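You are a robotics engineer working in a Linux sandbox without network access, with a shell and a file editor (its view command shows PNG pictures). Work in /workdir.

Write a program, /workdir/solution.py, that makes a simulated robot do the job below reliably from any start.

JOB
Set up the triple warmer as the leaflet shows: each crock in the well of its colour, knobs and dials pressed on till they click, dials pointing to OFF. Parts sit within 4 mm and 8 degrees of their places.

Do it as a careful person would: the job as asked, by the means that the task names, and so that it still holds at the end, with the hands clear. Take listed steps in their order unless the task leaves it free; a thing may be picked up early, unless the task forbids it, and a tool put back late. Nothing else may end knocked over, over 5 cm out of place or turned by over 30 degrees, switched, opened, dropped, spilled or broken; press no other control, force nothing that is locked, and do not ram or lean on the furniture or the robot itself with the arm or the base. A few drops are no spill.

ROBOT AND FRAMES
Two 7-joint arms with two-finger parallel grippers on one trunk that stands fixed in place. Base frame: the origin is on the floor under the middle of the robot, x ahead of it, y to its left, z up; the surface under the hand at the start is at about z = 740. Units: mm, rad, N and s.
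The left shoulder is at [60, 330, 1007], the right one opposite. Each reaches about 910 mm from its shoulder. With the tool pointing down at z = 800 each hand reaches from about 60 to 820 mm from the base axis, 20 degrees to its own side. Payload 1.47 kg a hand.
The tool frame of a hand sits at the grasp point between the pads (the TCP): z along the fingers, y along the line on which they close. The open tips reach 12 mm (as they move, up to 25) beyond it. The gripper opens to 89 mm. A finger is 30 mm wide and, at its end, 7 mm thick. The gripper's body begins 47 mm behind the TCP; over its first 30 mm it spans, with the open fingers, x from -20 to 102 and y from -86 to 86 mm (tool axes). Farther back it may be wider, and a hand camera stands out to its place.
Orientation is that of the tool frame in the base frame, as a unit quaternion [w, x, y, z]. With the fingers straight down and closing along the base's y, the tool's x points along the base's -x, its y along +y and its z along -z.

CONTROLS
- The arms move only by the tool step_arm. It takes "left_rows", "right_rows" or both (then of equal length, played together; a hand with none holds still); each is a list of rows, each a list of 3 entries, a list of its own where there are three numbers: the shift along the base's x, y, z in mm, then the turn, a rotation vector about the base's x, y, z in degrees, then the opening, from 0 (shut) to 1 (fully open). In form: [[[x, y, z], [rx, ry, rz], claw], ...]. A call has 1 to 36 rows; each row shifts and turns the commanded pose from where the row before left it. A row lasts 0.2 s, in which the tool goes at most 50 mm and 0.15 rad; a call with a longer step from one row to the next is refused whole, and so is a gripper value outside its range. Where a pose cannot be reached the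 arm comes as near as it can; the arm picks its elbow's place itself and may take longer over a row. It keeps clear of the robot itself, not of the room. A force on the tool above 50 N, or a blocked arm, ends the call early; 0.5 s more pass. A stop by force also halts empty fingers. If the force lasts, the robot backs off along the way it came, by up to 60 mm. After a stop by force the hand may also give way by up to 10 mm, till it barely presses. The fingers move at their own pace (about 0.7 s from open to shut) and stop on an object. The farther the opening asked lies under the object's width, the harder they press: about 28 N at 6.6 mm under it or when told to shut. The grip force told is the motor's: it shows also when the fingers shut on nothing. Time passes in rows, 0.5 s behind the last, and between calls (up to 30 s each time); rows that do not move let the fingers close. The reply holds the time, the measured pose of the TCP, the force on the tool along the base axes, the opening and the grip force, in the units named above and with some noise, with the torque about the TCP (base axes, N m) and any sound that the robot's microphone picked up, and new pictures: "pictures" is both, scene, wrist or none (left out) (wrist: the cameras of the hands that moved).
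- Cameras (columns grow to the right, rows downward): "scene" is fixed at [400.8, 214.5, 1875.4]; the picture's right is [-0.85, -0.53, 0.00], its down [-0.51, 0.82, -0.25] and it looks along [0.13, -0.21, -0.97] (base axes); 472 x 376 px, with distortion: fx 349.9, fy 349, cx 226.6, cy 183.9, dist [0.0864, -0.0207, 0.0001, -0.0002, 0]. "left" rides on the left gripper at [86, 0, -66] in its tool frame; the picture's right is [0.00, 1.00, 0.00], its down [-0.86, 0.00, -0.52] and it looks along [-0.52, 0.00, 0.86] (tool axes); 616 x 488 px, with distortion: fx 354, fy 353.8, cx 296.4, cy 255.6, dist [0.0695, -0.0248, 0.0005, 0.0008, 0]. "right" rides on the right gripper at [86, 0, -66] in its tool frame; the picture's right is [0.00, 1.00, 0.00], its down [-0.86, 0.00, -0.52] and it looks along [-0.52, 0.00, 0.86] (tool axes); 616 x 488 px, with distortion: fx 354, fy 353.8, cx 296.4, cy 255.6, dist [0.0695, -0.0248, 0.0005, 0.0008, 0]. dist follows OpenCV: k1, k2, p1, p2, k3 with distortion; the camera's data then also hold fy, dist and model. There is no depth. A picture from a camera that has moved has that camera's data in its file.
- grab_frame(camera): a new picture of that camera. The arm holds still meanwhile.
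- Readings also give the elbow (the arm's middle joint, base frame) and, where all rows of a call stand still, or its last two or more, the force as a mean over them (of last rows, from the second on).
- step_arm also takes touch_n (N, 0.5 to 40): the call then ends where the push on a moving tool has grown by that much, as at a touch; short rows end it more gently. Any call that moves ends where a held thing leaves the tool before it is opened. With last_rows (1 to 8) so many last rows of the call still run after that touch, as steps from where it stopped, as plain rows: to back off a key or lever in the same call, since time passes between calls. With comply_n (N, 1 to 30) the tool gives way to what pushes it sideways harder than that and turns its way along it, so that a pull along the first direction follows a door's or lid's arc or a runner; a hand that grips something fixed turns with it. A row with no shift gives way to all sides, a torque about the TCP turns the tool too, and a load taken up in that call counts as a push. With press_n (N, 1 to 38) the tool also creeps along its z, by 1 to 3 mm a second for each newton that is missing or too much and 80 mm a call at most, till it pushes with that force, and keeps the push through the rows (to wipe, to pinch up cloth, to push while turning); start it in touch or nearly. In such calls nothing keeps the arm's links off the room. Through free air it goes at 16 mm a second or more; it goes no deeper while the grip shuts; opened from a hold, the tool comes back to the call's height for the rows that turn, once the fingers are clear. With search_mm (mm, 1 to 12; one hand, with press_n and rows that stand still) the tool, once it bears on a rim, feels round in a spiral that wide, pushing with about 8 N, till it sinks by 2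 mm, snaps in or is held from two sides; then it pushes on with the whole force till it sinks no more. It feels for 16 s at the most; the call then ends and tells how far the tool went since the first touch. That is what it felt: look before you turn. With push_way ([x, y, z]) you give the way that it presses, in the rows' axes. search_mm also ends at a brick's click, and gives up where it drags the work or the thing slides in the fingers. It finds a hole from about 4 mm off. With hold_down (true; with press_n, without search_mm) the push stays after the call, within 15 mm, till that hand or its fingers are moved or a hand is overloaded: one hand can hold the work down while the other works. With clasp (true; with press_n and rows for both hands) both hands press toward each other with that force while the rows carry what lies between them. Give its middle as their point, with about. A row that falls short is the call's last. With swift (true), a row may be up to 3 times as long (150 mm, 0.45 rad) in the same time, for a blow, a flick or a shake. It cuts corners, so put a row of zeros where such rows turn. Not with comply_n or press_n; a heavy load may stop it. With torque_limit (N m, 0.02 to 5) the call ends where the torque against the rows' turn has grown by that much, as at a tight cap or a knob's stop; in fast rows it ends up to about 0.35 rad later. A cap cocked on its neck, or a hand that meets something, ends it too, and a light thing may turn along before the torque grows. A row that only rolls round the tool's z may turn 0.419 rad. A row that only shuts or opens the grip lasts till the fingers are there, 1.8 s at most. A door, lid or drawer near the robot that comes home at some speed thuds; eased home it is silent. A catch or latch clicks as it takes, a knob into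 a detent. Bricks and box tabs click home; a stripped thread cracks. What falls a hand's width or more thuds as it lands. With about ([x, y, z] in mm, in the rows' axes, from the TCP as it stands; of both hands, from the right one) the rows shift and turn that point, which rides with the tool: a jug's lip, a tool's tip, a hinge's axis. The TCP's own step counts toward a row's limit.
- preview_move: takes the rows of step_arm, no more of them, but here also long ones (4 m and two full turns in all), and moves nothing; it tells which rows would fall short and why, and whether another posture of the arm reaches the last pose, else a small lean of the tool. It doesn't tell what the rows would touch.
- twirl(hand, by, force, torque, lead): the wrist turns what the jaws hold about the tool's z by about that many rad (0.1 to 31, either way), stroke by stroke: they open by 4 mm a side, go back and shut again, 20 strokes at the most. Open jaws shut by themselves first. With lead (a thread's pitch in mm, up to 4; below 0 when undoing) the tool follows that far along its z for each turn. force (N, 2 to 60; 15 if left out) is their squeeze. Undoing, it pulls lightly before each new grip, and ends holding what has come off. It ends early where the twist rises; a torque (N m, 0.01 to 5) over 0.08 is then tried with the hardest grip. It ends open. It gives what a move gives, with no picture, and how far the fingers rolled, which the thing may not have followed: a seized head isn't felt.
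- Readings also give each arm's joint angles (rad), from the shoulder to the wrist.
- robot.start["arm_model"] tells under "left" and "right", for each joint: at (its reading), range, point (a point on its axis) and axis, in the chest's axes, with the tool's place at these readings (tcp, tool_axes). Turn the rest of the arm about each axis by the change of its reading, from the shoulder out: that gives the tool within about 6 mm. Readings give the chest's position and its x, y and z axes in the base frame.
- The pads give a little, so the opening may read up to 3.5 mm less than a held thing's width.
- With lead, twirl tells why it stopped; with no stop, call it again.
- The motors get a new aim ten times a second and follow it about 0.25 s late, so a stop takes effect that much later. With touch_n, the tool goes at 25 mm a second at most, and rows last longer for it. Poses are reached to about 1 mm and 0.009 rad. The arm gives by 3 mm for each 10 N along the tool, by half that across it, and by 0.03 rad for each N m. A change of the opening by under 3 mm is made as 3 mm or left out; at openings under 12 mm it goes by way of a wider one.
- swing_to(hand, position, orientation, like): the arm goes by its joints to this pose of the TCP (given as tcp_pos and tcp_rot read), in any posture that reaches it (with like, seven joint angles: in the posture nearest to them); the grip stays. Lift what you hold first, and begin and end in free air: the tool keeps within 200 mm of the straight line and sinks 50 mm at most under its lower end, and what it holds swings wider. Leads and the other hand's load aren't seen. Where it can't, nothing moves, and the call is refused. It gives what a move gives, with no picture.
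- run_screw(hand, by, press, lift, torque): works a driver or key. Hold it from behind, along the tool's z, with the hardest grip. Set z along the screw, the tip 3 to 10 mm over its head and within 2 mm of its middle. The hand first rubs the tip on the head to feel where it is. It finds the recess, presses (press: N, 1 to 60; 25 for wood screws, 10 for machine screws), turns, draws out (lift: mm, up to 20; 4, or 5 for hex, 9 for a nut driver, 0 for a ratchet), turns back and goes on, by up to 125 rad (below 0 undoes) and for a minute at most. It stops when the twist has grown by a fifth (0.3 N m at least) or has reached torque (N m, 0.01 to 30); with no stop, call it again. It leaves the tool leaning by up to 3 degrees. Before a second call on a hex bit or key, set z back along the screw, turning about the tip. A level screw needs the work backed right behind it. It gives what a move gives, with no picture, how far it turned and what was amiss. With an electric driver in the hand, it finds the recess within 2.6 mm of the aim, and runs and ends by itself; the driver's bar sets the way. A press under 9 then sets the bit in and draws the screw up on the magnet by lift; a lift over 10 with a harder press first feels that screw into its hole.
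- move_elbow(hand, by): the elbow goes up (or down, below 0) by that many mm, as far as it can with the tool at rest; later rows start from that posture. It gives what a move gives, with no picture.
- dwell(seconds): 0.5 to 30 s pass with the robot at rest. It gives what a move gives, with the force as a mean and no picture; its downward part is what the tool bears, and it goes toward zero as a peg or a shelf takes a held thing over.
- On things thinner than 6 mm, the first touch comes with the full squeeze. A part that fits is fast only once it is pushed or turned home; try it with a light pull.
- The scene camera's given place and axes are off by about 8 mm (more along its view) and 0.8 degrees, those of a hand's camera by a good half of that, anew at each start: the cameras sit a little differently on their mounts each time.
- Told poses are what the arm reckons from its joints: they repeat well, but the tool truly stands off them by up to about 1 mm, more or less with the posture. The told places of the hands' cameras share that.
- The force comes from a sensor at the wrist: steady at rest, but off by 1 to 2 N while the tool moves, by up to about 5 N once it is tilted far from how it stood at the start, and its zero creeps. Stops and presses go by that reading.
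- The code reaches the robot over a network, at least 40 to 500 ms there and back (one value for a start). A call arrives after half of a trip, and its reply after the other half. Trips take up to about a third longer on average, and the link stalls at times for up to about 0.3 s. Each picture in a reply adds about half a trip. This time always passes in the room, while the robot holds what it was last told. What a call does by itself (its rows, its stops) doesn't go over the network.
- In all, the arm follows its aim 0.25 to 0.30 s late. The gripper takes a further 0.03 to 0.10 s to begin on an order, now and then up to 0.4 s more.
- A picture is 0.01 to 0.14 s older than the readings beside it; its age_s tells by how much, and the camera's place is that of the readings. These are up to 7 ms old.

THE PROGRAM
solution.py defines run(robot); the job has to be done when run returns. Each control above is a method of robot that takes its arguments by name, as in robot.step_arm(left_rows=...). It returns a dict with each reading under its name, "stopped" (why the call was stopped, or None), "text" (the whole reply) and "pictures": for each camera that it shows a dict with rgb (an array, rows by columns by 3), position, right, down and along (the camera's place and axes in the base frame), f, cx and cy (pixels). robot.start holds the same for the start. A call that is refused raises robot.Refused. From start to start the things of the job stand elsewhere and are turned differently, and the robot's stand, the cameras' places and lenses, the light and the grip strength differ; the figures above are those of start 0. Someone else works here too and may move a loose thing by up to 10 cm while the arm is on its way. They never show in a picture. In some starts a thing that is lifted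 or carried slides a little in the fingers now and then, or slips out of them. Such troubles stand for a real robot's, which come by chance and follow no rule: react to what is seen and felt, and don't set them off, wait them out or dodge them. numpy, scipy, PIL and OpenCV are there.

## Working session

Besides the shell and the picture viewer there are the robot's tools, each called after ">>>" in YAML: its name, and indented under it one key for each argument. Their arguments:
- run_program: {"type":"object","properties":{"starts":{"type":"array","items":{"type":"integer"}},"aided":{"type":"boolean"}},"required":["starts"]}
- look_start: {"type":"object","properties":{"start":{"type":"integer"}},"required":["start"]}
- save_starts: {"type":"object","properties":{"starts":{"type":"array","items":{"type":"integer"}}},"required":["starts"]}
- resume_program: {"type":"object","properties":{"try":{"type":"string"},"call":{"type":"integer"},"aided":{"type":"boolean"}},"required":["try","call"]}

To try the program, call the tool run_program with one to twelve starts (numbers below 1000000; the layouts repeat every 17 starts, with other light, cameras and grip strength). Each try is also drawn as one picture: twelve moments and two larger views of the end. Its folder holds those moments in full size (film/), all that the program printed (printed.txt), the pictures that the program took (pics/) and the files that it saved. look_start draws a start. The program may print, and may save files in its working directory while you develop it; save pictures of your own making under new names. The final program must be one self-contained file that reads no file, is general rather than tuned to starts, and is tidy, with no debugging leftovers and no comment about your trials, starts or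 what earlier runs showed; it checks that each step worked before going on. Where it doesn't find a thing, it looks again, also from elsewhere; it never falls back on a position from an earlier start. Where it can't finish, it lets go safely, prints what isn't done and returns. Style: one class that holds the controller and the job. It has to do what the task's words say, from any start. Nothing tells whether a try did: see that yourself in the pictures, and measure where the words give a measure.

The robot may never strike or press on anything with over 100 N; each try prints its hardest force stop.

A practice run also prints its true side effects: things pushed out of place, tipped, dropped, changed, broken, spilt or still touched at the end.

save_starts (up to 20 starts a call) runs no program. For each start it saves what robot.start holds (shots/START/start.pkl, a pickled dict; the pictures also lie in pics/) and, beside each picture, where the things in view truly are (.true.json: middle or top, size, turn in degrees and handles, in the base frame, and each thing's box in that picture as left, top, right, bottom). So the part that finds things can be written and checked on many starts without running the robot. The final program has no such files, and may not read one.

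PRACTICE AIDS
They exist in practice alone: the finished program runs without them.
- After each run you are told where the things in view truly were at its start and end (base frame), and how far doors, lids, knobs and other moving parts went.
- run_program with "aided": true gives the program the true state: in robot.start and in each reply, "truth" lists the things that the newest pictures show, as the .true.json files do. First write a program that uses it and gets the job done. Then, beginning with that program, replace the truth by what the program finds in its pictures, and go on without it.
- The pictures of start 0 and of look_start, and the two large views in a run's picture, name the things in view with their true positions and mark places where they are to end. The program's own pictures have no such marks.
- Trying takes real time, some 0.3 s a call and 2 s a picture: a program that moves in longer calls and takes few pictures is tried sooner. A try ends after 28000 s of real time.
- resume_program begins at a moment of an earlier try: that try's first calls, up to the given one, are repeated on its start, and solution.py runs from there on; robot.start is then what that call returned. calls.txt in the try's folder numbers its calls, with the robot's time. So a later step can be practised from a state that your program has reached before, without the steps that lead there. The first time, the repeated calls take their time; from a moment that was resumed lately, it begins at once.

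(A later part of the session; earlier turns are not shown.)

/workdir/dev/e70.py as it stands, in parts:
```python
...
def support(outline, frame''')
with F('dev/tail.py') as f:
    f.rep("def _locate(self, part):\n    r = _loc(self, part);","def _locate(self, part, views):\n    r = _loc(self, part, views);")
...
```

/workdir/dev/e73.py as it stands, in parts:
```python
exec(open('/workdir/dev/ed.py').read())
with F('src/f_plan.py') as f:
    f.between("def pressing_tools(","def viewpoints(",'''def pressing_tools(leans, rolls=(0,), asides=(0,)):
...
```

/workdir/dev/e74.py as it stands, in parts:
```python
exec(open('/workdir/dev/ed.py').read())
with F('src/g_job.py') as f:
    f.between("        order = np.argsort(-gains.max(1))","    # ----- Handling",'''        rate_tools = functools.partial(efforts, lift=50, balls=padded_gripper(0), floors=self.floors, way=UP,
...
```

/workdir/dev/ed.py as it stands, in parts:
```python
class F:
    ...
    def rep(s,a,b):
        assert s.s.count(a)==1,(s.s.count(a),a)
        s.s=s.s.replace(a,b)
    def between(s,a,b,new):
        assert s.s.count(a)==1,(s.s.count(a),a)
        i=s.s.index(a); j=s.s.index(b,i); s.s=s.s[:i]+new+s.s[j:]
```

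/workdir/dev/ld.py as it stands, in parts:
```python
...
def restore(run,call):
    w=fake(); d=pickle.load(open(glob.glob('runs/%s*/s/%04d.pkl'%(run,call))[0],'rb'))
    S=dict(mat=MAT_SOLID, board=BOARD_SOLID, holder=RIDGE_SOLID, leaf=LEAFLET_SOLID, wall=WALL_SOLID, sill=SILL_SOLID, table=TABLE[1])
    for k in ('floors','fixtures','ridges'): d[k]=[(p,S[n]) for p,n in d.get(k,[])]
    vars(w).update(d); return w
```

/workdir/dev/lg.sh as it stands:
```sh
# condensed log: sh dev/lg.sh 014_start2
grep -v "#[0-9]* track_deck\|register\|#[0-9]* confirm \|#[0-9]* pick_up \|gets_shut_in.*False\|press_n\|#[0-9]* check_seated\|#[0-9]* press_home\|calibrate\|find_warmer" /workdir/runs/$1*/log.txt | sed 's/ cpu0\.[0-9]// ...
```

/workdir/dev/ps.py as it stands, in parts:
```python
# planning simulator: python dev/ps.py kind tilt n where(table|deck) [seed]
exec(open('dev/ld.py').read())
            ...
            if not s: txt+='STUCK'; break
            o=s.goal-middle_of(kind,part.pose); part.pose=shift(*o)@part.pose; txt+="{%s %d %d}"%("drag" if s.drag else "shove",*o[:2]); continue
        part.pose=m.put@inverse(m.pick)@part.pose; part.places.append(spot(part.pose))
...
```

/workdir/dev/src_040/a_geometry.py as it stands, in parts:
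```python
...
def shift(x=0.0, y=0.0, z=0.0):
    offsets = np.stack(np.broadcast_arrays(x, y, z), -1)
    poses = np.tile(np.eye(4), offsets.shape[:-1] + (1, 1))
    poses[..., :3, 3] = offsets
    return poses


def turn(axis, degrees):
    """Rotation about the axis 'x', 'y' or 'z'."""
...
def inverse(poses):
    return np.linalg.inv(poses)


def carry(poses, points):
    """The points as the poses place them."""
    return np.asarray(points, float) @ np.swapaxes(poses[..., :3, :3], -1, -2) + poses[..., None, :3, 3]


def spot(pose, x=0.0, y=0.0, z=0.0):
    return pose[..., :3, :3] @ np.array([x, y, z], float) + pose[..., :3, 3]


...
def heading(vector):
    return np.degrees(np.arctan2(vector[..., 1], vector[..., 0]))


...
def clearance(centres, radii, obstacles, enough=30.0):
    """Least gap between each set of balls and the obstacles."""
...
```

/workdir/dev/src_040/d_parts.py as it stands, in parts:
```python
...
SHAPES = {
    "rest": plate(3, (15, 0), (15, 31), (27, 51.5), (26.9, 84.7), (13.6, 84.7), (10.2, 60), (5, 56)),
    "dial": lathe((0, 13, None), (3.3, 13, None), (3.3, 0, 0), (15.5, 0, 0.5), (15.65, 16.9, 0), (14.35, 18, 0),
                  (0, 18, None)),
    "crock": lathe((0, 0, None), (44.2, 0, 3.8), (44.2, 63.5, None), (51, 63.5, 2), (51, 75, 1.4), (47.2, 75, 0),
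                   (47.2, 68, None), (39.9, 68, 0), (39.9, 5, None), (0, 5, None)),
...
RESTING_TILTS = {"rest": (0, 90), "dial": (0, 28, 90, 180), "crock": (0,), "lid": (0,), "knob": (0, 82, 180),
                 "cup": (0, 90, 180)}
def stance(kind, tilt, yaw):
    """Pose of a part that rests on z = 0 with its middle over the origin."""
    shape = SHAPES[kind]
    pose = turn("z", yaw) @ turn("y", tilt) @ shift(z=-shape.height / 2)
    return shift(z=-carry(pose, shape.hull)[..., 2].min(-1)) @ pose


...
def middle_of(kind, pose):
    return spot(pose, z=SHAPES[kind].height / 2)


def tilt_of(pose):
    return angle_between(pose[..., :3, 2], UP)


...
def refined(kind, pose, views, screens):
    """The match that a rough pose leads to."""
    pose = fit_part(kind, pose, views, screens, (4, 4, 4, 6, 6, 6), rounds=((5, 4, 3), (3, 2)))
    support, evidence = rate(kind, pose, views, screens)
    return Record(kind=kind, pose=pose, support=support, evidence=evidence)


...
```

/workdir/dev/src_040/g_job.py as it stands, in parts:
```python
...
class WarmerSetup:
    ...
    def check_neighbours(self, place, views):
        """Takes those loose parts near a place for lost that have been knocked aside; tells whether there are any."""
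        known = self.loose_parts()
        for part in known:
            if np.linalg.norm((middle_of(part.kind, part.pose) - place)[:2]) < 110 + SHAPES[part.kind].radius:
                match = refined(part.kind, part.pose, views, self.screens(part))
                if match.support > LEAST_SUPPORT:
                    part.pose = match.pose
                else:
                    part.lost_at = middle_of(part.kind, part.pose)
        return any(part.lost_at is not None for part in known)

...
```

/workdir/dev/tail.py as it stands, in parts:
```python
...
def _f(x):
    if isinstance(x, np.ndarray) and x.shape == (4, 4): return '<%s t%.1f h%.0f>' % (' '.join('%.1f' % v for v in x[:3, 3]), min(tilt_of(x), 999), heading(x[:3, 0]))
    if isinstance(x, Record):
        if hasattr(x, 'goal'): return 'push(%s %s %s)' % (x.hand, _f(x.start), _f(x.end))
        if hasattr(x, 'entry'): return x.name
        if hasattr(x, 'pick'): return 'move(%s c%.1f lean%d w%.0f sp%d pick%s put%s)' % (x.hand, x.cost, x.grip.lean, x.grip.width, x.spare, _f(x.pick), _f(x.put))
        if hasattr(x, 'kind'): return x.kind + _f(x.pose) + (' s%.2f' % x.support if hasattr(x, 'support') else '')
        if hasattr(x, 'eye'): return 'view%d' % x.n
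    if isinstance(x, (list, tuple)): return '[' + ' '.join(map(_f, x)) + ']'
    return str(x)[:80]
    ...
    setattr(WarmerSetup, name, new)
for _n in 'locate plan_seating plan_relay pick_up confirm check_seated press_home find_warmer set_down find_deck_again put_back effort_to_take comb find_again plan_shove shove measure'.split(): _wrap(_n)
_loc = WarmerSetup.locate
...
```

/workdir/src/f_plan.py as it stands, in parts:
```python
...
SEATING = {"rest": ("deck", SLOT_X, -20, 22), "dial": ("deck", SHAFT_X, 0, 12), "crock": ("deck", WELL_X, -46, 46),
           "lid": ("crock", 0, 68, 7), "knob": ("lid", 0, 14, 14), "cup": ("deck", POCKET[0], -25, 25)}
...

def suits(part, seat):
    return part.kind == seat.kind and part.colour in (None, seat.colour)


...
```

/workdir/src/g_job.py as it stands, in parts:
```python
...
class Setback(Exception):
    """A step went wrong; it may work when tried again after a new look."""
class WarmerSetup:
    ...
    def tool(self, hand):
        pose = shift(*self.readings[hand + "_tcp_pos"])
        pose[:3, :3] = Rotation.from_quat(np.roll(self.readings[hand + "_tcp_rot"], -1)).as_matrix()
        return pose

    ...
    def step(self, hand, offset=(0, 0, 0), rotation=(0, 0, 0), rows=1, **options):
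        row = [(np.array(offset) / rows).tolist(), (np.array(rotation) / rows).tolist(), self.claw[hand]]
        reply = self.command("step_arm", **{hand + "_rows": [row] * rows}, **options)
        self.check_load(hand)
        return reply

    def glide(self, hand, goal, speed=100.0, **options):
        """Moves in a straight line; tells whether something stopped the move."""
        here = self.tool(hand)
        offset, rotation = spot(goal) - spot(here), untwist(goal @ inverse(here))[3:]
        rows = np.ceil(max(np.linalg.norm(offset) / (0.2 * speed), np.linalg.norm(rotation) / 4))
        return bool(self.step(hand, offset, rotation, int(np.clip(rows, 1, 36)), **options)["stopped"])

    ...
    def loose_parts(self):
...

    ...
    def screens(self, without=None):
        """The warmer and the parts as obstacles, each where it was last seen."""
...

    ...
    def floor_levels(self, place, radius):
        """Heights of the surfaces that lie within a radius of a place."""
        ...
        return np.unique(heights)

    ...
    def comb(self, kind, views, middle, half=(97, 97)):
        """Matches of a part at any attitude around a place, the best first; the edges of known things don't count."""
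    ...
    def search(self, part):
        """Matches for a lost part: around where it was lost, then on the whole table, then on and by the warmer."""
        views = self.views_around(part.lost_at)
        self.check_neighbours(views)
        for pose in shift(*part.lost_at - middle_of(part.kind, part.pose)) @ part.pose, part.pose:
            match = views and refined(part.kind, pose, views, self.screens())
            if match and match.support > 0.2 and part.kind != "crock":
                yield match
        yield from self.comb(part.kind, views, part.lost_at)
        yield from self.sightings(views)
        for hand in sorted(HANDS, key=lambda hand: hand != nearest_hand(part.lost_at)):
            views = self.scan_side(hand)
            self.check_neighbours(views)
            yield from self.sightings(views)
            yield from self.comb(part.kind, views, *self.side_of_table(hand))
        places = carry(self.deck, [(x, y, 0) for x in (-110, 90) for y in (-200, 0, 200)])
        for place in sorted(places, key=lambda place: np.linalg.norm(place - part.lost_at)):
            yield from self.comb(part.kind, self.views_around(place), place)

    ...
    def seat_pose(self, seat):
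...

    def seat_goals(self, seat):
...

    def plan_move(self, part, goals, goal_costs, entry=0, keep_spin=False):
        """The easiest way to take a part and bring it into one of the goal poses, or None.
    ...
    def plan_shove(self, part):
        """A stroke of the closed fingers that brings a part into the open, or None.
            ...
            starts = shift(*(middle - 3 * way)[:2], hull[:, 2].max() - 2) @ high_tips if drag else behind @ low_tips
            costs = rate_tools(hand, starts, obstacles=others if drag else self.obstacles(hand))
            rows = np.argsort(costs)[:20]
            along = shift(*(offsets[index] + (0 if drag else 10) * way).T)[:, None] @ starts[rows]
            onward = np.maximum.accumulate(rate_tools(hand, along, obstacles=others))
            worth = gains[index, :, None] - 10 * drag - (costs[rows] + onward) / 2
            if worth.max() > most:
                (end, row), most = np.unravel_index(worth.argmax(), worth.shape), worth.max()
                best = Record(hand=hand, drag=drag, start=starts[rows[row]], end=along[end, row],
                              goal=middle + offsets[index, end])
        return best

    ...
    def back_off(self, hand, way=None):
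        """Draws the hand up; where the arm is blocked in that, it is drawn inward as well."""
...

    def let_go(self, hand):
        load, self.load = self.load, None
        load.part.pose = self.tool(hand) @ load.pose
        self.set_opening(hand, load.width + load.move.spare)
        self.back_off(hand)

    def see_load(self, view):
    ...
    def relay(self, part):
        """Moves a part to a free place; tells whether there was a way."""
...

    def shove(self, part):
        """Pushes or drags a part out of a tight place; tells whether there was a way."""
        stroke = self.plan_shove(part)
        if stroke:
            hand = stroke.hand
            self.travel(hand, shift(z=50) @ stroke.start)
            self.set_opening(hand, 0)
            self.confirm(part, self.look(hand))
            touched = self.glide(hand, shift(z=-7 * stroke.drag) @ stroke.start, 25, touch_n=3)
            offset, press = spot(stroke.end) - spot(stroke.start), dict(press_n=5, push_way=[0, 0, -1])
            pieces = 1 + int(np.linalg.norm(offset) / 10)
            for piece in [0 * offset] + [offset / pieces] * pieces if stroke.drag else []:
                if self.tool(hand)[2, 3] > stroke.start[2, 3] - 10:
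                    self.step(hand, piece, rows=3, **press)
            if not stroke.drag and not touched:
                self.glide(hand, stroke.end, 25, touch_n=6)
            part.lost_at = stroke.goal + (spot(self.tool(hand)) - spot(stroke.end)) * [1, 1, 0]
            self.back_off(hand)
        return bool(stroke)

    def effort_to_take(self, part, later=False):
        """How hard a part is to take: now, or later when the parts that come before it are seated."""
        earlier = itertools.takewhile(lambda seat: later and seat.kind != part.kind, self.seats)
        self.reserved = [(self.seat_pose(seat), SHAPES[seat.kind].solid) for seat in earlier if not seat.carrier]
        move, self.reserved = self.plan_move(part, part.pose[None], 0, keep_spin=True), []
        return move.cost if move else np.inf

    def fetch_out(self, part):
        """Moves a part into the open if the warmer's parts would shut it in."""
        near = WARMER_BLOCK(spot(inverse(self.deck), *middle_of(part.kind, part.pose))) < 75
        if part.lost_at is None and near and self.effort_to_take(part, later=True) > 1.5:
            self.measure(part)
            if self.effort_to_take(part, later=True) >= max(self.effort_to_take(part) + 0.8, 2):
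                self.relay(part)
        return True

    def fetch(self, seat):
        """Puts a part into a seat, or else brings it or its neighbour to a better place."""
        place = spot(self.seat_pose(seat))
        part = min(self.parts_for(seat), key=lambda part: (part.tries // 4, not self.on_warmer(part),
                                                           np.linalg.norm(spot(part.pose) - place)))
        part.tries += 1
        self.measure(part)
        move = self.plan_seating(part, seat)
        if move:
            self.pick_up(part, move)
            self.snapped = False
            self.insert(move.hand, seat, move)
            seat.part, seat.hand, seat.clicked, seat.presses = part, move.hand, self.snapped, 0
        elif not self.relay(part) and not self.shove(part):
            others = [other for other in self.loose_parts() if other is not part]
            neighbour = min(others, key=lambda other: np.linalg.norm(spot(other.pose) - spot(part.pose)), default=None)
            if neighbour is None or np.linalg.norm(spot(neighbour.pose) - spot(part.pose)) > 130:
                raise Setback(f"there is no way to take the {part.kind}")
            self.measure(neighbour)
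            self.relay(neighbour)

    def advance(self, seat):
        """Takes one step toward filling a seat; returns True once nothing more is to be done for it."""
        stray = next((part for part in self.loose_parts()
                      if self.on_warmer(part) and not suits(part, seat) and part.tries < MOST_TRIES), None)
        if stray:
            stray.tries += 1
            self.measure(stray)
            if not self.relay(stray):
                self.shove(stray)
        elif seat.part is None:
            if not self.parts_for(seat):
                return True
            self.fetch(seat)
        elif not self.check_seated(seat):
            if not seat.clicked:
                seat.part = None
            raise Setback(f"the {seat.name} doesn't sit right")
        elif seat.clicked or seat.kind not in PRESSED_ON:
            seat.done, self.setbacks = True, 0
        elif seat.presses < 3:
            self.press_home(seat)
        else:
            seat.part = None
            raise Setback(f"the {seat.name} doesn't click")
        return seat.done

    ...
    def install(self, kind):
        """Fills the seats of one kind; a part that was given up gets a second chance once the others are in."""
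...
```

View /workdir/runs/046_start159/film.png

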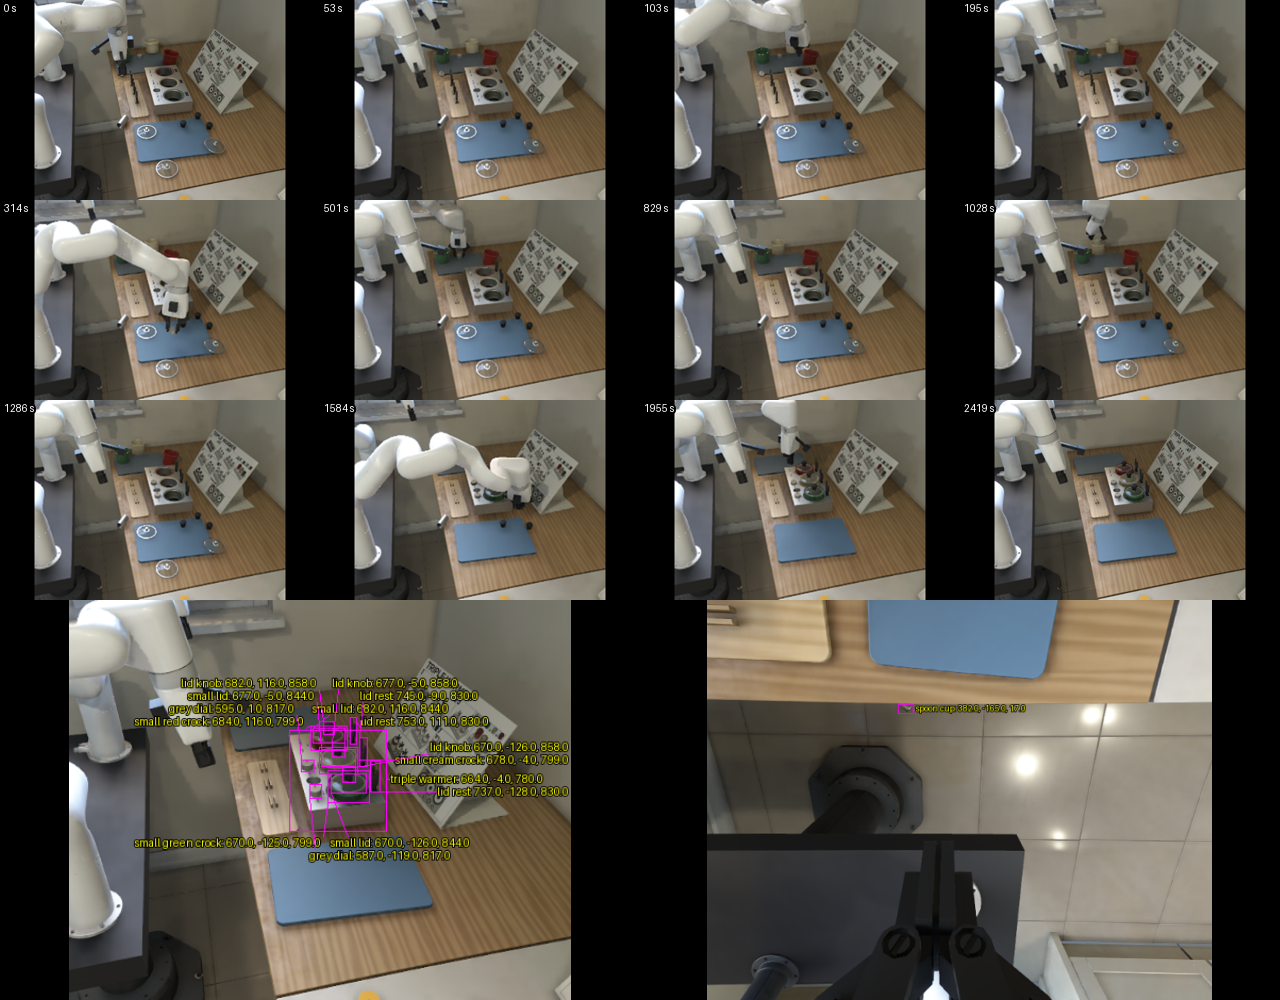

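```bash
cd /workdir && sh dev/lg.sh 046_start160 210 | grep -v "measure\|find_again" | awk '/#24[0-9] /{f=1} /#28[0-9] /{f=0} /#39[0-9] /{f=1} /#50[0-9] /{f=0} f' | head -60; echo; sh dev/lg.sh 046_start155 210 | grep -v "measure\|find_again" | awk '/#26[0-9] /{f=1} /#33[0-9] /{f=0} /#53[0-9] /{f=1} /#66[0-9] /{f=0} f' | head -60
```

```text
#246 see_load view72 ->  held [ 12.   -0.1 -29.6] lean -29.8 roll -0.2 spin -111.2
#248 see_load view73 ->  held [ 12.   -0.1 -29.5] lean -29.6 roll -0.2 spin -111.2
   #251 T4 <536.5 15.1 850.6 t150.4 h-156> F [0.2 0.4 0.2] op 30.8 stop5
   sits_in [view74] False [ 1.  -0.6  1.3 -0.3  0.1 -0. ] 0.32
   sits_in [view75 view76 view77] False [ 1.  -0.6  1.3 -0.3  0.1 -0. ] 0.28
#268 locate dial<541.1 17.4 809.8 t0.0 h96> [view78 view79 view80] -> True  cpu1.2
#268 plan_seating dial<541.1 17.4 809.8 t0.1 h96> red dial -> move(left c0.9 lean0 w31 sp14 pick<541.1 17.4 839.2 t179.9 h-98> put<541.5 17.9 837.4 t180.0 h-105>)  cpu1.5
#277 see_load view82 ->  held [ -0.3   0.6 -29.2] lean -0.3 roll 0.1 spin -166.9
#279 see_load view83 ->  held [ -0.4   0.8 -28.7] lean -0.4 roll 0.1 spin -166.8
#390 see_load view114 ->  held [  0.4 -41.8 -81.3] lean 0.7 roll -1.8 spin -10.5 cpu1.4
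#392 see_load view115 ->  held [  0.8 -42.1 -79.6] lean 0.9 roll -1.7 spin -10.2
   #395 T4 <598.8 55.2 841.8 t178.1 h30> F [-0.1  0.1 -2.2] op 14.0 stop23
   sits_in [view116] True [-0.6  0.8  0.   0.   0.  19.9] 0.77
#403 locate lid<621.9 -382.4 749.8 t0.0 h-0> [view117 view118] -> True 
#403 plan_seating lid<621.9 -382.4 749.8 t0.0 h-0> red lid -> move(right c0.7 lean10 w13 sp14 pick<621.0 -385.5 791.8 t170.0 h73> put<620.0 15.9 873.1 t170.0 h35>) 
   #410 {} <621.2 -385.1 839.9 t170.1 h73> F [ 0.1 -0.6  1.1] op 0.0 stopped in row 5 (right hand): the held thing left the tool; 
!! pick_up the lid slipped out of the fingers
#426 locate lid<622.4 -382.3 749.7 t0.0 h7> [view125 view126 view127] -> True  cpu1.5
#432 locate lid<622.6 -382.2 749.6 t0.0 h7> [view128 view129 view130] -> True 
#432 plan_seating lid<622.6 -382.2 749.7 t0.2 h7> red lid -> move(right c0.7 lean10 w13 sp14 pick<621.5 -385.4 791.6 t169.9 h73> put<620.0 15.9 873.1 t170.0 h35>) 
   #439 {} <621.5 -385.4 851.8 t170.0 h72> F [ 0.4 -0.3  1.1] op 0.0 stopped in row 5 (right hand): the held thing left the tool; 
!! pick_up the lid slipped out of the fingers
#455 locate lid<622.6 -382.0 749.5 t0.0 h11> [view137 view138 view139] -> True  cpu1.2
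#461 locate lid<503.5 -380.8 749.7 t0.0 h0> [view140 view141 view142] -> True 
#461 plan_seating lid<503.5 -380.8 749.7 t0.2 h0> red lid -> move(right c0.8 lean10 w13 sp14 pick<503.5 -377.7 791.7 t170.2 h-92> put<620.0 15.9 873.1 t170.0 h35>) 
#471 see_load view144 ->  held [ -3.1  -1.1 -42.2] lean 9.5 roll 0.6 spin 91.5
#473 see_load view145 ->  held [ -3.8  -0.8 -42.2] lean 9.8 roll 0.5 spin 91.5
   #476 T4 <619.4 15.9 872.3 t170.2 h35> F [ 0.6 -0.1  1.6] op 12.7 stop7
   sits_in [view146] True [  0.4   0.1   0.   -0.   -0.  106.3] 0.77
#484 locate lid<432.2 -531.2 749.6 t0.0 h-0> [view147 view148] -> True 
#484 plan_seating lid<432.2 -531.2 749.6 t0.0 h-0> cream lid -> move(right c0.6 lean-10 w13 sp14 pick<434.5 -533.5 791.5 t170.0 h-45> put<624.2 -107.1 871.8 t170.0 h-74>) 
#494 see_load view150 ->  held [  4.4   0.2 -42.1] lean -10.2 roll 0.1 spin 45.6
#496 see_load view151 ->  held [  3.2  -0.  -43. ] lean -10.0 roll 0.2 spin 45.6
   #499 T4 <623.7 -108.6 873.0 t169.9 h-74> F [ 1.1 -0.2  1.7] op 12.7 stop6
   sits_in [view152] True [  0.8  -0.3   0.   -0.   -0.  -29.8] 0.77

#261 set_down <529.4 315.7 784.4 t142.0 h-90> ->  
#266 locate dial<529.1 320.2 750.3 t0.2 h-115> [view79 view80] -> True 
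#266 plan_seating dial<529.1 320.2 750.3 t0.2 h-115> red dial -> move(left c1.0 lean0 w31 sp14 pick<529.1 320.3 779.7 t179.8 h88> put<534.9 62.1 838.3 t180.0 h-67>) 
#275 see_load view82 ->  held [ -0.3  -0.6 -29.2] lean -0.1 roll 0.2 spin 157.5
#277 see_load view83 ->  held [ -0.6  -0.9 -29. ] lean 0.0 roll 0.2 spin 157.5
   #280 T4 <536.3 62.3 847.1 t179.5 h-67> F [-0.3  0.1 -0.2] op 30.7 stop4
   sits_in [view84] False [ 0.7  0.5  0.9 -0.1  0.2  0. ] 0.62
   sits_in [view85 view86 view87] False [ 0.7  0.5  0.9 -0.1  0.2  0. ] 0.48
#297 locate dial<535.5 62.0 810.1 t0.2 h95> [view88 view89 view90] -> True 
#297 plan_seating dial<535.5 62.0 810.1 t0.3 h95> red dial -> move(left c0.9 lean0 w31 sp14 pick<535.6 62.0 839.5 t179.7 h-10> put<535.4 63.1 837.2 t180.0 h-15>)  cpu1.5
#306 see_load view92 ->  held [ -0.6  -0.4 -29.8] lean -0.4 roll -0.1 spin 107.8
#308 see_load view93 ->  held [ -0.5   0.2 -30.2] lean -0.4 roll -0.1 spin 108.1
   #311 T4 <535.6 62.1 847.4 t179.7 h-18> F [-0.7  0.5 -0.2] op 30.4 stop4
   sits_in [view94] True [ 0.   0.5 -0.   0.  -0.   0. ] 0.59
   #320 T3 <529.9 71.5 853.7 t172.0 h-60> F [-0.8  0.9  0.4] op 0.0 stop5
   sits_in [view96] True [-0.2  0.3  0.   0.   0.   0. ] 0.69
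#329 locate crock<428.3 425.7 746.8 t8.9 h3> [view97 view98] -> True 
#329 plan_seating crock<428.3 425.7 746.8 t8.9 h3> green crock -> move(left c1.8 lean-10 w16 sp14 pick<408.3 399.0 831.6 t171.3 h-30> put<603.9 -135.8 842.3 t170.0 h-165>) 
#340 see_load view100 ->  held [ 11.   39.7 -79.5] lean -9.2 roll 3.1 spin 31.3
#342 see_load view101 ->  held [ 11.4  39.7 -80.7] lean -9.2 roll 3.4 spin 31.1
   #345 T4 <604.3 -134.9 840.7 t170.2 h-164> F [-0.4  0.1 -1.4] op 14.1 stop22
   sits_in [view102] True [  -0.3    0.2   -0.    -0.    -0.  -134. ] 0.73
#355 locate crock<741.0 342.0 746.8 t8.2 h1> [view103 view104] -> True 
#355 plan_seating crock<741.0 342.0 746.8 t8.2 h1> cream crock -> move(left c1.1 lean10 w16 sp14 pick<723.1 375.0 829.9 t174.3 h38> put<614.2 -14.1 842.7 t170.0 h0>) 
#367 see_load view106 ->  held [-11.8 -41.9 -81. ] lean 9.7 roll -1.7 spin -38.4
#369 see_load view107 ->  held [-11.8 -41.  -81.7] lean 9.5 roll -2.1 spin -38.5
   #372 T4 <615.0 -13.4 843.1 t170.2 h1> F [-0.2 -0.1 -1.8] op 14.1 stop22
   sits_in [view108] True [ -0.1   0.4   0.    0.   -0.  -37.9] 0.79
#380 locate crock<404.5 210.7 750.2 t0.0 h-1> [view109 view110] -> True 
#380 plan_seating crock<404.5 210.7 750.2 t0.0 h-1> red crock -> move(left c0.2 lean0 w16 sp14 pick<443.7 191.9 830.5 t180.0 h64> put<579.1 40.3 842.9 t180.0 h-60>) 
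#389 see_load view112 ->  held [  1.9  38.7 -84.1] lean -2.0 roll 3.9 spin -65.9 cpu1.3
#391 see_load view113 ->  held [  1.9  38.3 -84.8] lean -2.2 roll 4.2 spin -65.7
   #394 T4 <580.1 38.4 844.1 t175.1 h-60> F [-0.3  0.3 -2.4] op 14.1 stop23
   sits_in [view114] True [   0.4   -1.2   -0.    -0.    -0.  -125.7] 0.86
#402 locate lid<534.4 -316.0 749.5 t0.0 h0> [view115 view116] -> True 
#402 plan_seating lid<534.4 -316.0 749.5 t0.0 h0> red lid -> move(right c0.8 lean10 w13 sp14 pick<533.9 -312.7 791.5 t170.0 h-82> put<615.1 59.6 872.2 t170.0 h40>) 
#412 see_load view118 ->  held [ -4.3  -0.  -45.2] lean 9.1 roll -0.1 spin 82.3
#414 see_load view119 ->  held [ -4.3   0.5 -45.9] lean 9.9 roll -0.3 spin 82.3
   #417 T4 <616.3 59.0 875.9 t170.0 h39> F [-0.1  0.4 -0.2] op 12.8 stop6
   sits_in [view120] True [   0.8   -0.2    0.     0.    -0.  -112.9] 0.73
#425 locate lid<383.1 -454.4 749.6 t0.0 h0> [view121 view122] -> True 
#425 plan_seating lid<383.1 -454.4 749.6 t0.0 h0> cream lid -> move(right c0.7 lean-10 w13 sp14 pick<386.2 -455.4 791.5 t170.0 h-18> put<616.5 -54.7 871.9 t170.0 h127>) 
#434 see_load view124 ->  held [  4.7  -0.2 -42. ] lean -11.4 roll -0.0 spin 18.1
#436 see_load view125 ->  held [  4.4  -0.3 -42.2] lean -11.1 roll -0.2 spin 18.0
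   #439 T4 <615.3 -54.4 872.6 t168.9 h127> F [0.2 0.5 0.1] op 12.8 stop7
   sits_in [view126] True [  -0.2   -0.3    0.    -0.    -0.  -177.1] 0.60
#447 locate lid<627.2 -543.3 745.8 t8.2 h-0> [view127 view128] -> True 
#447 plan_seating lid<627.2 -543.3 745.8 t8.2 h-0> green lid -> move(right c0.6 lean0 w13 sp14 pick<626.7 -549.3 787.6 t171.8 h10> put<618.2 -177.1 871.7 t180.0 h-74>) 
#457 see_load view130 ->  held [  0.5  -0.4 -41.9] lean 0.3 roll 0.1 spin -10.8
#459 see_load view131 ->  held [  0.6  -0.2 -41.4] lean 0.1 roll -0.1 spin -10.8
   #462 T4 <618.2 -176.5 871.4 t179.6 h-74> F [ 0.2  0.5 -0.1] op 12.8 stop7
   sits_in [view132] True [ 0.2  0.4  0.   0.  -0.  49.4] 0.83
#470 locate knob<700.7 -352.4 749.2 t0.0 h0> [view133 view134] -> True 
#470 plan_seating knob<700.7 -352.4 749.2 t0.0 h0> red knob -> move(right c0.1 lean10 w30 sp14 pick<700.0 -354.3 783.0 t170.0 h69> put<616.3 60.3 877.3 t170.0 h31>) 
#480 see_load view136 ->  held [ -2.5   0.3 -31.3] lean 10.7 roll 0.0 spin -69.7
#482 see_load view137 ->  held [ -2.6   0.1 -30.7] lean 10.9 roll 0.2 spin -69.7
   #485 T4 <616.5 60.0 877.8 t169.0 h31> F [-0.1  0.4  0.5] op 29.6 stop9
   sits_in [view138] True [ 0.1 -0.3  0.   0.   0.  87.5] 0.64
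   #493 T3 <622.9 65.3 900.2 t163.7 h37> F [0.  0.  0.6] op 0.0 stop6
   sits_in [view140] True [-1.2  0.6 -0.   0.   0.  87.5] 0.62
```

```bash
cd /workdir && sh dev/lg.sh 046_start155 200 | grep -v "measure\|find_again" | awk '/#532 /{f=1} /#664 /{f=0} f' | head -48; awk '/#532 /{f=1} /#664 /{f=0} f' runs/046_start155/log.txt | grep "touch_n.: 4" | sed 's/step_arm.*}//; s/op.*//' | cut -c1-80
```

```text
#532 locate knob<751.9 -435.5 739.3 t0.0 h0> [view149 view150] -> True 
#532 plan_seating knob<751.9 -435.5 739.3 t0.0 h0> green knob -> move(right c0.2 lean10 w30 sp14 pick<749.9 -435.5 773.1 t170.0 h-2> put<618.7 -179.6 877.9 t170.0 h96>) 
#541 see_load view152 ->  held [ -3.5   0.  -33.3] lean 10.1 roll -0.0 spin 2.1
#543 see_load view153 ->  held [ -3.5   0.  -33.3] lean 10.1 roll -0.0 spin 2.1
   #546 T4 <618.0 -178.8 888.2 t170.0 h95> F [ 0.3  0.4 -0.1] op 28.5 stop5
#549 see_load view154 ->  held [ -3.5   0.  -33.3] lean 10.1 roll -0.0 spin 2.1
#551 see_load view155 ->  held [ -3.5   0.  -33.3] lean 10.1 roll -0.0 spin 2.1
   #554 T4 <619.2 -179.1 889.3 t169.9 h95> F [ 0.3  0.3 -0.1] op 28.5 stop5
   #557 T4 <617.7 -179.2 887.3 t169.8 h95> F [ 0.   0.4 -0.1] op 28.5 stop6
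   ...7 taps
#575 see_load view156 ->  held [ -6.9   0.1 -30.8] lean 12.5 roll -0.1 spin 2.2
#577 see_load view157 ->  held [ -6.8   0.1 -30.8] lean 13.2 roll -0.0 spin 2.2
   #580 T4 <620.0 -176.6 889.1 t166.8 h95> F [-0.1  0.1  0.1] op 28.5 stop4
   #583 T4 <618.1 -176.6 888.1 t167.1 h95> F [ 0.2  0.4 -0.2] op 28.5 stop4
   ...7 taps
#603 see_load view158 ->  held [ -6.3  -0.3 -29.5] lean 13.1 roll 0.1 spin 2.2
   #605 T3 <751.3 -435.8 771.3 t166.9 h-2> F [0.5 0.2 0.3] op 28.5 stop8
#607 set_down <749.9 -435.5 773.1 t170.0 h-2> ->  
#607 put_back  ->  
#614 locate knob<752.9 -438.2 738.8 t0.0 h0> [view159 view160 view161] -> True 
#614 plan_seating knob<753.2 -438.1 738.7 t1.2 h0> green knob -> move(right c0.2 lean10 w30 sp14 pick<750.5 -437.9 772.4 t168.9 h-9> put<619.9 -178.1 877.6 t170.0 h91>) 
#623 see_load view163 ->  held [ -1.7  -0.2 -32. ] lean 11.3 roll 0.1 spin 9.1
#625 see_load view164 ->  held [ -1.2   0.  -31.6] lean 11.9 roll 0.1 spin 9.2
   #628 T4 <620.6 -181.2 888.0 t168.1 h91> F [-0.3  0.2  0. ] op 29.6 stop4
#631 see_load view165 ->  held [ -0.9  -0.1 -31.8] lean 11.3 roll 0.1 spin 9.1
#633 see_load view166 ->  held [ -1.   -0.1 -31.7] lean 11.5 roll 0.1 spin 9.1
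   #636 T4 <620.8 -181.3 888.3 t168.7 h91> F [0.1 0.9 0.1] op 29.6 stop4
   #639 T4 <619.7 -181.8 886.9 t168.5 h91> F [ 0.   0.3 -0.7] op 29.6 stop5
   ...4 taps
   sits_in [view167] True [   0.3    0.3    0.    -0.    -0.  -126.2] 0.59
   #653 T3 <609.1 -175.0 898.7 t172.1 h-20> F [-0.6  0.3  0.2] op 0.0 stop5
   sits_in [view169] True [  -0.3    1.    -0.     0.    -0.  -126.2] 0.63
   #546  <618.0 -178.8 888.2 t170.0 h95> F [ 0.3  0.4 -0.1] 
   #554  <619.2 -179.1 889.3 t169.9 h95> F [ 0.3  0.3 -0.1] 
   #557  <617.7 -179.2 887.3 t169.8 h95> F [ 0.   0.4 -0.1] 
   #560  <618.6 -178.4 887.5 t169.9 h95> F [-0.2  0.5 -0.1] 
   #563  <618.3 -180.1 887.9 t169.9 h95> F [-0.2  0.8 -0.1] 
   #566  <619.7 -178.3 888.4 t169.9 h95> F [-0.1  0.1 -0.4] 
   #569  <618.8 -181.1 888.4 t169.8 h95> F [0.3 0.  0.2] 
   #572  <620.4 -180.3 888.8 t170.0 h95> F [0.2 0.2 0.2] 
   #580  <620.0 -176.6 889.1 t166.8 h95> F [-0.1  0.1  0.1] 
   #583  <618.1 -176.6 888.1 t167.1 h95> F [ 0.2  0.4 -0.2] 
   #586  <618.8 -174.4 889.2 t166.8 h95> F [0.1 0.1 0. ] 
   #589  <618.7 -178.7 887.7 t166.7 h95> F [ 0.2  0.1 -0.4] 
   #592  <621.5 -174.5 889.4 t166.8 h95> F [0.1 0.  0.1] 
   #595  <620.7 -178.2 888.6 t166.8 h95> F [-0.2  0.2  0. ] 
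   #598  <622.8 -176.5 889.4 t167.1 h95> F [0.4 0.3 0.3] 
   #628  <620.6 -181.2 888.0 t168.1 h91> F [-0.3  0.2  0. ] 
   #636  <620.8 -181.3 888.3 t168.7 h91> F [0.1 0.9 0.1] 
   #639  <619.7 -181.8 886.9 t168.5 h91> F [ 0.   0.3 -0.7] 
   #642  <620.9 -180.8 888.8 t168.4 h91> F [ 0.2  0.3 -0.5] 
   #645  <619.8 -182.3 878.4 t168.5 h91> F [-0.1  0.1  0.5] 
```

```bash
cd /workdir && cat > dev/e75.py <<'E'
exec(open('/workdir/dev/ed.py').read())
with F('src/g_job.py') as f:
    f.between("        for pose in shift(*part.lost_at - middle_of","        yield from self.comb(part.kind, views, part.lost_at)",'''        unmoved = views and refined(part.kind, part.pose, views, self.screens())
        if unmoved and unmoved.support > 0.2:
            yield Record(**vars(unmoved), shade=part.shade)
''')
    f.between("            touched = self.glide(hand, shift(z=-7 * stroke.drag)","            self.back_off(hand)\n        return bool(stroke)",'''            touched = self.glide(hand, shift(z=-7 * stroke.drag) @ stroke.start, 25, touch_n=3)
            if stroke.drag:
                self.drag(hand, spot(stroke.end) - spot(stroke.start))
            elif not touched:
                self.glide(hand, stroke.end, 25, touch_n=6)
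            part.pose = shift(*(stroke.offset + spot(self.tool(hand)) - spot(stroke.end))[:2]) @ part.pose
''')
    f.rep("""                best = Record(hand=hand, drag=drag, start=starts[rows[row]], end=along[end, row],
                              goal=middle + offsets[index, end])
""","""                best = Record(hand=hand, drag=drag, start=starts[rows[row]], end=along[end, row],
                              offset=offsets[index, end])
""")
    f.rep('''    def let_go(self, hand):''','''    def drag(self, hand, offset):
        """Moves the fingertips sideways with a light press, as long as they don't slide off what they press on."""
        level, pieces = self.tool(hand)[2, 3], 1 + int(np.linalg.norm(offset) / 10)
        for piece in [0 * offset] + [offset / pieces] * pieces:
            if self.tool(hand)[2, 3] > level - 9:
                self.step(hand, piece, rows=3, press_n=5, push_way=[0, 0, -1])

    def let_go(self, hand):''')
    f.between("    def effort_to_take(","    def fetch_out(",'''    def effort_to_take(self, part, later=False, gone=()):
        """How hard a part is to take: now, or later when those before it are seated, or if some others were gone."""
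        earlier = itertools.takewhile(lambda seat: later and seat.kind != part.kind, self.seats)
        self.reserved = [(self.seat_pose(seat), SHAPES[seat.kind].solid) for seat in earlier if not seat.carrier]
        parts, self.parts = self.parts, [other for other in self.parts if not any(other is one for one in gone)]
        move = self.plan_move(part, part.pose[None], 0, keep_spin=True)
        self.parts, self.reserved = parts, []
        return move.cost if move else np.inf

    def make_room(self, part):
        """Moves a loose neighbour aside that hinders taking a part; tells whether there was one."""
        near = [other for other in self.loose_parts() if other is not part and distance(part, other) < 180]
        if self.effort_to_take(part, gone=near) < self.effort_to_take(part) - 0.5:
            for other in sorted(near, key=lambda other: (self.effort_to_take(part, gone=[other]),
                                                         distance(part, other)))[:2]:
                self.measure(other)
                if self.relay(other):
                    return True
        return False

''')
    f.between("        elif not self.relay(part) and not self.shove(part):","    def advance(",'''        elif not (self.relay(part) or self.make_room(part) or self.shove(part)):
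            raise Setback(f"there is no way to take the {part.kind}")

''')
    f.rep("""            if np.linalg.norm((middle_of(part.kind, part.pose) - place)[:2]) < 110""","""XX""") if False else None
with F('src/f_plan.py') as f:
    f.rep('''def suits(part, seat):''','''def distance(part, other):
    return np.linalg.norm(middle_of(part.kind, part.pose) - middle_of(other.kind, other.pose))


def suits(part, seat):''')
with F('dev/tail.py') as f:
    f.rep("hasattr(x, 'goal')","hasattr(x, 'drag')")
    f.rep(" shove measure'"," shove make_room'")
with F('dev/ps.py') as f:
    f.rep("o=s.goal-middle_of(kind,part.pose)","o=s.offset")
E
python dev/e75.py; grep -n "distance" src/*.py | grep -v "distances\|distanceTransform\|igned distance" ; cat > dev/sim.py <<'E'
# kinematic job simulator with a moved part: python dev/sim.py seed n
exec(open('dev/ld.py').read())
import os
rng=np.random.default_rng(int(sys.argv[1]))
def first_state(run):
    return restore(run, sorted(int(f[-8:-4]) for f in glob.glob('runs/%s/s/0*.pkl'%run))[1])
def fd(p): return '%s(%d %d t%d)'%(p.kind,*spot(p.pose)[:2],tilt_of(p.pose))
class Sim(WarmerSetup):
    def measure(self,part): pass
    def pick_up(self,part,move): self.held=part,move
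    def insert(self,hand,seat,move):
        self.held[0].pose=self.seat_goals(seat)[0]; self.snapped=True
        if move.cost>4: self.txt+=' %s:c%.1f'%(seat.name,move.cost)
    def check_seated(self,seat): return True
    def set_down(self,put):
        part,m=self.held; was=fd(part); kind=part.kind
        part.pose=put@inverse(m.pick)@part.pose; part.places.append(spot(part.pose)); t0=tilt_of(part.pose)
        if kind!='rest':
            t1=0 if t0<30 else RESTING_TILTS[kind][-2] if kind in('knob','cup','dial') else t0
            part.pose=shift(*middle_of(kind,part.pose)[:2],self.floor_levels(spot(part.pose),1).max())@stance(kind,t1,heading(part.pose[:3,2]) if t1 else 0)
        self.txt+=' [%s>%s c%.1f]'%(was,fd(part)[len(kind):],m.cost)
    def shove(self,part):
        s=self.plan_shove(part)
        if s: part.pose=shift(*s.offset)@part.pose; self.txt+=' {%s %s %d %d}'%(part.kind,'drag' if s.drag else 'push',*s.offset[:2])
        return bool(s)
    def plan_seating(self,part,seat):
        if not any(part is p for p in self.focus): return Record(hand='left',cost=0)
        return WarmerSetup.plan_seating(self,part,seat)
    def attempt(self,step,*a):
        try: return step(*a)
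        except Setback as e: self.txt+=' !'+str(e); a[0].done='no'; return True
runs=[r.split('/')[1] for r in sorted(glob.glob('runs/04[06]_start*'))][-17:]
def job(w,tag):
    t=time.time()
    for kind in SEATING: w.install(kind)
    bad=[s.name for s in w.seats if s.done is not True]
    if bad or w.txt.count('[')+w.txt.count('{')>2 or '{' in w.txt or os.environ.get('V'): print('FAIL' if bad else 'ok',tag,w.txt,bad,'%.0fs'%(time.time()-t),flush=True)
    return not bad
if len(sys.argv)>3:
    w=restore(sys.argv[3],int(sys.argv[4])); w.__class__=Sim; w.txt=''; w.focus=w.parts; job(w,''); sys.exit()
res=[]
for k in range(int(sys.argv[2])):
    run=runs[rng.integers(len(runs))]; w=first_state(run); w.__class__=Sim; w.txt=''
    for _ in range(3000):
        part=w.parts[rng.integers(len(w.parts))]
        if part.kind=='rest' or (part.kind not in('crock','lid') and rng.random()<.6): continue
        d=spot(turn('z',rng.uniform(0,360)),rng.uniform(40,100)); c=middle_of(part.kind,part.pose)+d
        lv_=w.floor_levels(c,SHAPES[part.kind].radius*.9)
        if len(lv_)>1 or lv_[0]>800 or spot(inverse(w.deck),*c)[0]<-240: continue
        t0=tilt_of(part.pose); t0=0 if t0<45 else t0
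        pose=shift(c[0],c[1],lv_[0])@stance(part.kind,t0,heading(part.pose[:3,2])); h=carry(pose,SHAPES[part.kind].hull)
        if clearance(h,np.zeros(len(h)),w.screens(part)+w.fixtures)>8: break
    part.pose=pose; w.focus=[p for p in w.parts if distance(p,part)<170 and p.kind!='rest']
    tag=run[4:]+' moved '+fd(part)
    for p in w.focus: w.fetch_out(p)
    res.append(job(w,tag))
    if k%10==9: print(sum(res),'of',len(res),flush=True)
E
V=1 OMP_NUM_THREADS=1 timeout 500 python dev/sim.py 0 0 046_start159 262
```

```text
src/f_plan.py:45:def distance(part, other):
src/f_plan.py:130:def viewpoints(targets, distance, yaws, tilts, aims):
src/f_plan.py:133:    back = shift(distance * np.sin(np.radians(aim)), 0, -distance * np.cos(np.radians(aim))) @ shift(*-CAMERA_AT)
src/g_job.py:451:        tools = np.vstack([viewpoints(target, distance, range(-165, 166, 15), range(-30, 61, 15), (25, 10))
src/g_job.py:924:        near = [other for other in self.loose_parts() if other is not part and distance(part, other) < 180]
src/g_job.py:927:                                                         distance(part, other)))[:2]:Traceback (most recent call last):
  File "/workdir/dev/sim.py", line 40, in <module>
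    w=restore(sys.argv[3],int(sys.argv[4])); w.__class__=Sim; w.txt=''; w.focus=w.parts; job(w,''); sys.exit()
  File "<string>", line 56, in restore
IndexError: list index out of range
```

```bash
cd /workdir && sed -i 's/^def distance(part, other)/def spacing(part, other)/' src/f_plan.py && grep -n "spacing" src/*.py | head; sed -i 's/^def spacing(part, other)/def distance_between(part, other)/' src/f_plan.py; sed -i 's/distance(p,part)/distance_between(p,part)/' dev/sim.py; cat > dev/e76.py <<'E'
exec(open('/workdir/dev/ed.py').read())
with F('src/g_job.py') as f:
    f.between("        near = [other for other in self.loose_parts() if other is not part and distance(","                self.measure(other)",'''        others = sorted(self.loose_parts(), key=lambda other: distance_between(part, other))
        near = [other for other in others if other is not part and distance_between(part, other) < 180]
        if self.effort_to_take(part, gone=near) < self.effort_to_take(part) - 0.5:
            for other in sorted(near, key=lambda other: self.effort_to_take(part, gone=[other]))[:2]:
''')
E
python dev/e76.py; ls runs/046_start159/s | sed -n 8,18p | tr '\n' ' '; V=1 OMP_NUM_THREADS=1 timeout 500 python dev/sim.py 0 0 046_start159 265
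```

```text
src/b_vision.py:182:def line(start, end, spacing=3.0):
src/b_vision.py:184:    count = max(2, int(np.linalg.norm(end - start) / spacing))
src/f_plan.py:45:def spacing(part, other):
0133.pkl 0156.pkl 0178.pkl 0188.pkl 0189.pkl 0194.pkl 0256.pkl 0265.pkl 0266.pkl 0280.pkl 0314.pkl ok   [crock(481 404 t0)>(509 318 t0) c1.3] [cup(416 -177 t92)>(509 -401 t0) c5.5] [] 30s
```

```bash
cd /workdir && (OMP_NUM_THREADS=1 timeout 560 python dev/sim.py 1 100 > dev/sim1.txt 2>&1 &) ; OMP_NUM_THREADS=1 timeout 560 python dev/sim.py 2 100 > dev/sim2.txt 2>&1; sleep 3; cut -c1-420 dev/sim1.txt dev/sim2.txt
```

```text
10 of 10
20 of 20
30 of 30
40 of 40
50 of 50
60 of 60
70 of 70
80 of 80
90 of 90
100 of 100
10 of 10
20 of 20
30 of 30
40 of 40
50 of 50
60 of 60
70 of 70
80 of 80
FAIL start150 moved lid(726 -256 t0)  {knob push 7 -7} {knob push 7 -7} {knob push 6 -7} {knob push 6 -7} {knob push 6 -7} {knob push 5 -8} {knob push 5 -8} {knob push 3 9} {knob push 3 -9} {knob push 2 -9} {knob push 6 -7} {knob push 4 8} {knob push 5 -8} {knob push 3 9} {knob push 2 9} {knob push 2 -9} !there is no way to take the knob ['green knob'] 199s
89 of 90
99 of 100
```

```bash
cd /workdir && grep -h "knob<8[0-9][0-9]" runs/*start{14,31,48,65,82,99,116,133,150}/log.txt 2>/dev/null | grep "plan_\|effort" | cut -c1-230; ls runs/046_start150/s | tr '\n' ' '
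```

```text
928 #573 plan_seating knob<857.8 -252.8 751.2 t76.0 h98> green knob ->   cpu0.0
928 #573 plan_relay knob<857.8 -252.8 751.2 t76.0 h98> -> move(right c6.3 lean100 w27 sp14 pick<855.1 -245.1 775.4 t151.6 h-4> put<497.9 -381.5 787.9 t168.8 h-121>)  cpu10.7
927 #540 plan_seating knob<858.6 -252.6 750.7 t78.3 h83> green knob ->   cpu0.0
927 #540 plan_relay knob<858.6 -252.6 750.7 t78.3 h83> -> move(right c5.8 lean-80 w27 sp14 pick<855.8 -243.9 774.7 t152.5 h-2> put<497.4 -380.9 787.9 t168.8 h-121>)  cpu9.8
828 #503 plan_seating knob<857.5 -251.8 750.7 t75.9 h99> green knob ->   cpu0.0
828 #503 plan_relay knob<857.5 -251.8 750.7 t75.9 h99> -> move(right c6.5 lean100 w27 sp14 pick<854.6 -244.2 774.9 t151.5 h-3> put<522.4 -338.0 787.9 t168.8 h29>)  cpu9.6
763 #510 plan_seating knob<858.8 -252.3 750.0 t75.9 h98> green knob ->   cpu0.0
763 #510 plan_relay knob<858.8 -252.3 750.0 t75.9 h98> -> move(right c6.7 lean-80 w27 sp6 pick<856.0 -244.6 774.3 t151.5 h-3> put<496.5 -381.4 787.9 t168.8 h-121>)  cpu8.0
774 #493 plan_seating knob<858.2 -252.3 750.1 t76.2 h83> green knob ->   cpu0.0
774 #493 plan_relay knob<858.2 -252.3 750.1 t76.2 h83> -> move(right c6.5 lean100 w27 sp6 pick<855.4 -244.5 774.3 t151.7 h-3> put<522.8 -318.3 787.9 t168.8 h29>)  cpu10.5
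872 #551 plan_seating knob<858.1 -252.0 750.2 t76.4 h99> green knob ->   cpu0.0
872 #551 plan_relay knob<858.1 -252.0 750.2 t76.4 h99> -> move(right c6.6 lean-80 w27 sp14 pick<855.3 -244.1 774.4 t151.8 h-3> put<522.8 -317.0 787.9 t168.8 h29>)  cpu9.0
838 #507 plan_seating knob<857.5 -253.8 749.9 t75.7 h83> green knob ->   cpu0.0
838 #507 plan_relay knob<857.5 -253.8 749.9 t75.7 h83> ->   cpu12.3
838 #507 plan_shove knob<857.5 -253.8 749.9 t75.7 h83> -> push(right <813.3 -220.5 772.3 t150.0 h-45> <827.5 -234.6 772.3 t150.0 h-45>)  cpu1.4
917 #538 plan_seating knob<871.7 -255.8 750.2 t76.3 h100> green knob ->   cpu0.0
917 #538 plan_relay knob<871.7 -255.8 750.2 t76.3 h100> -> move(right c6.8 lean-80 w27 sp14 pick<871.3 -247.5 774.5 t151.7 h-20> put<496.6 -381.0 787.9 t168.8 h-121>)  cpu12.2
0000.pkl 0062.pkl 0083.pkl 0104.pkl 0105.pkl 0127.pkl 0128.pkl 0149.pkl 0150.pkl 0173.pkl 0184.pkl 0191.pkl 0212.pkl 0221.pkl 0222.pkl 0244.pkl 0254.pkl 0255.pkl 0278.pkl 0279.pkl 0303.pkl 0304.pkl 0326.pkl 0327.pkl 0351.pkl 0352.pkl 0376.pkl 0377.pkl 0398.pkl 0399.pkl 0430.pkl 0441.pkl 0442.pkl 0463.pkl 0485.pkl 0496.pkl 0497.pkl 0513.pkl 0551.pkl 0571.pkl 0592.pkl 0602.pkl 0603.pkl 0625.pkl 0626.pkl 
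```

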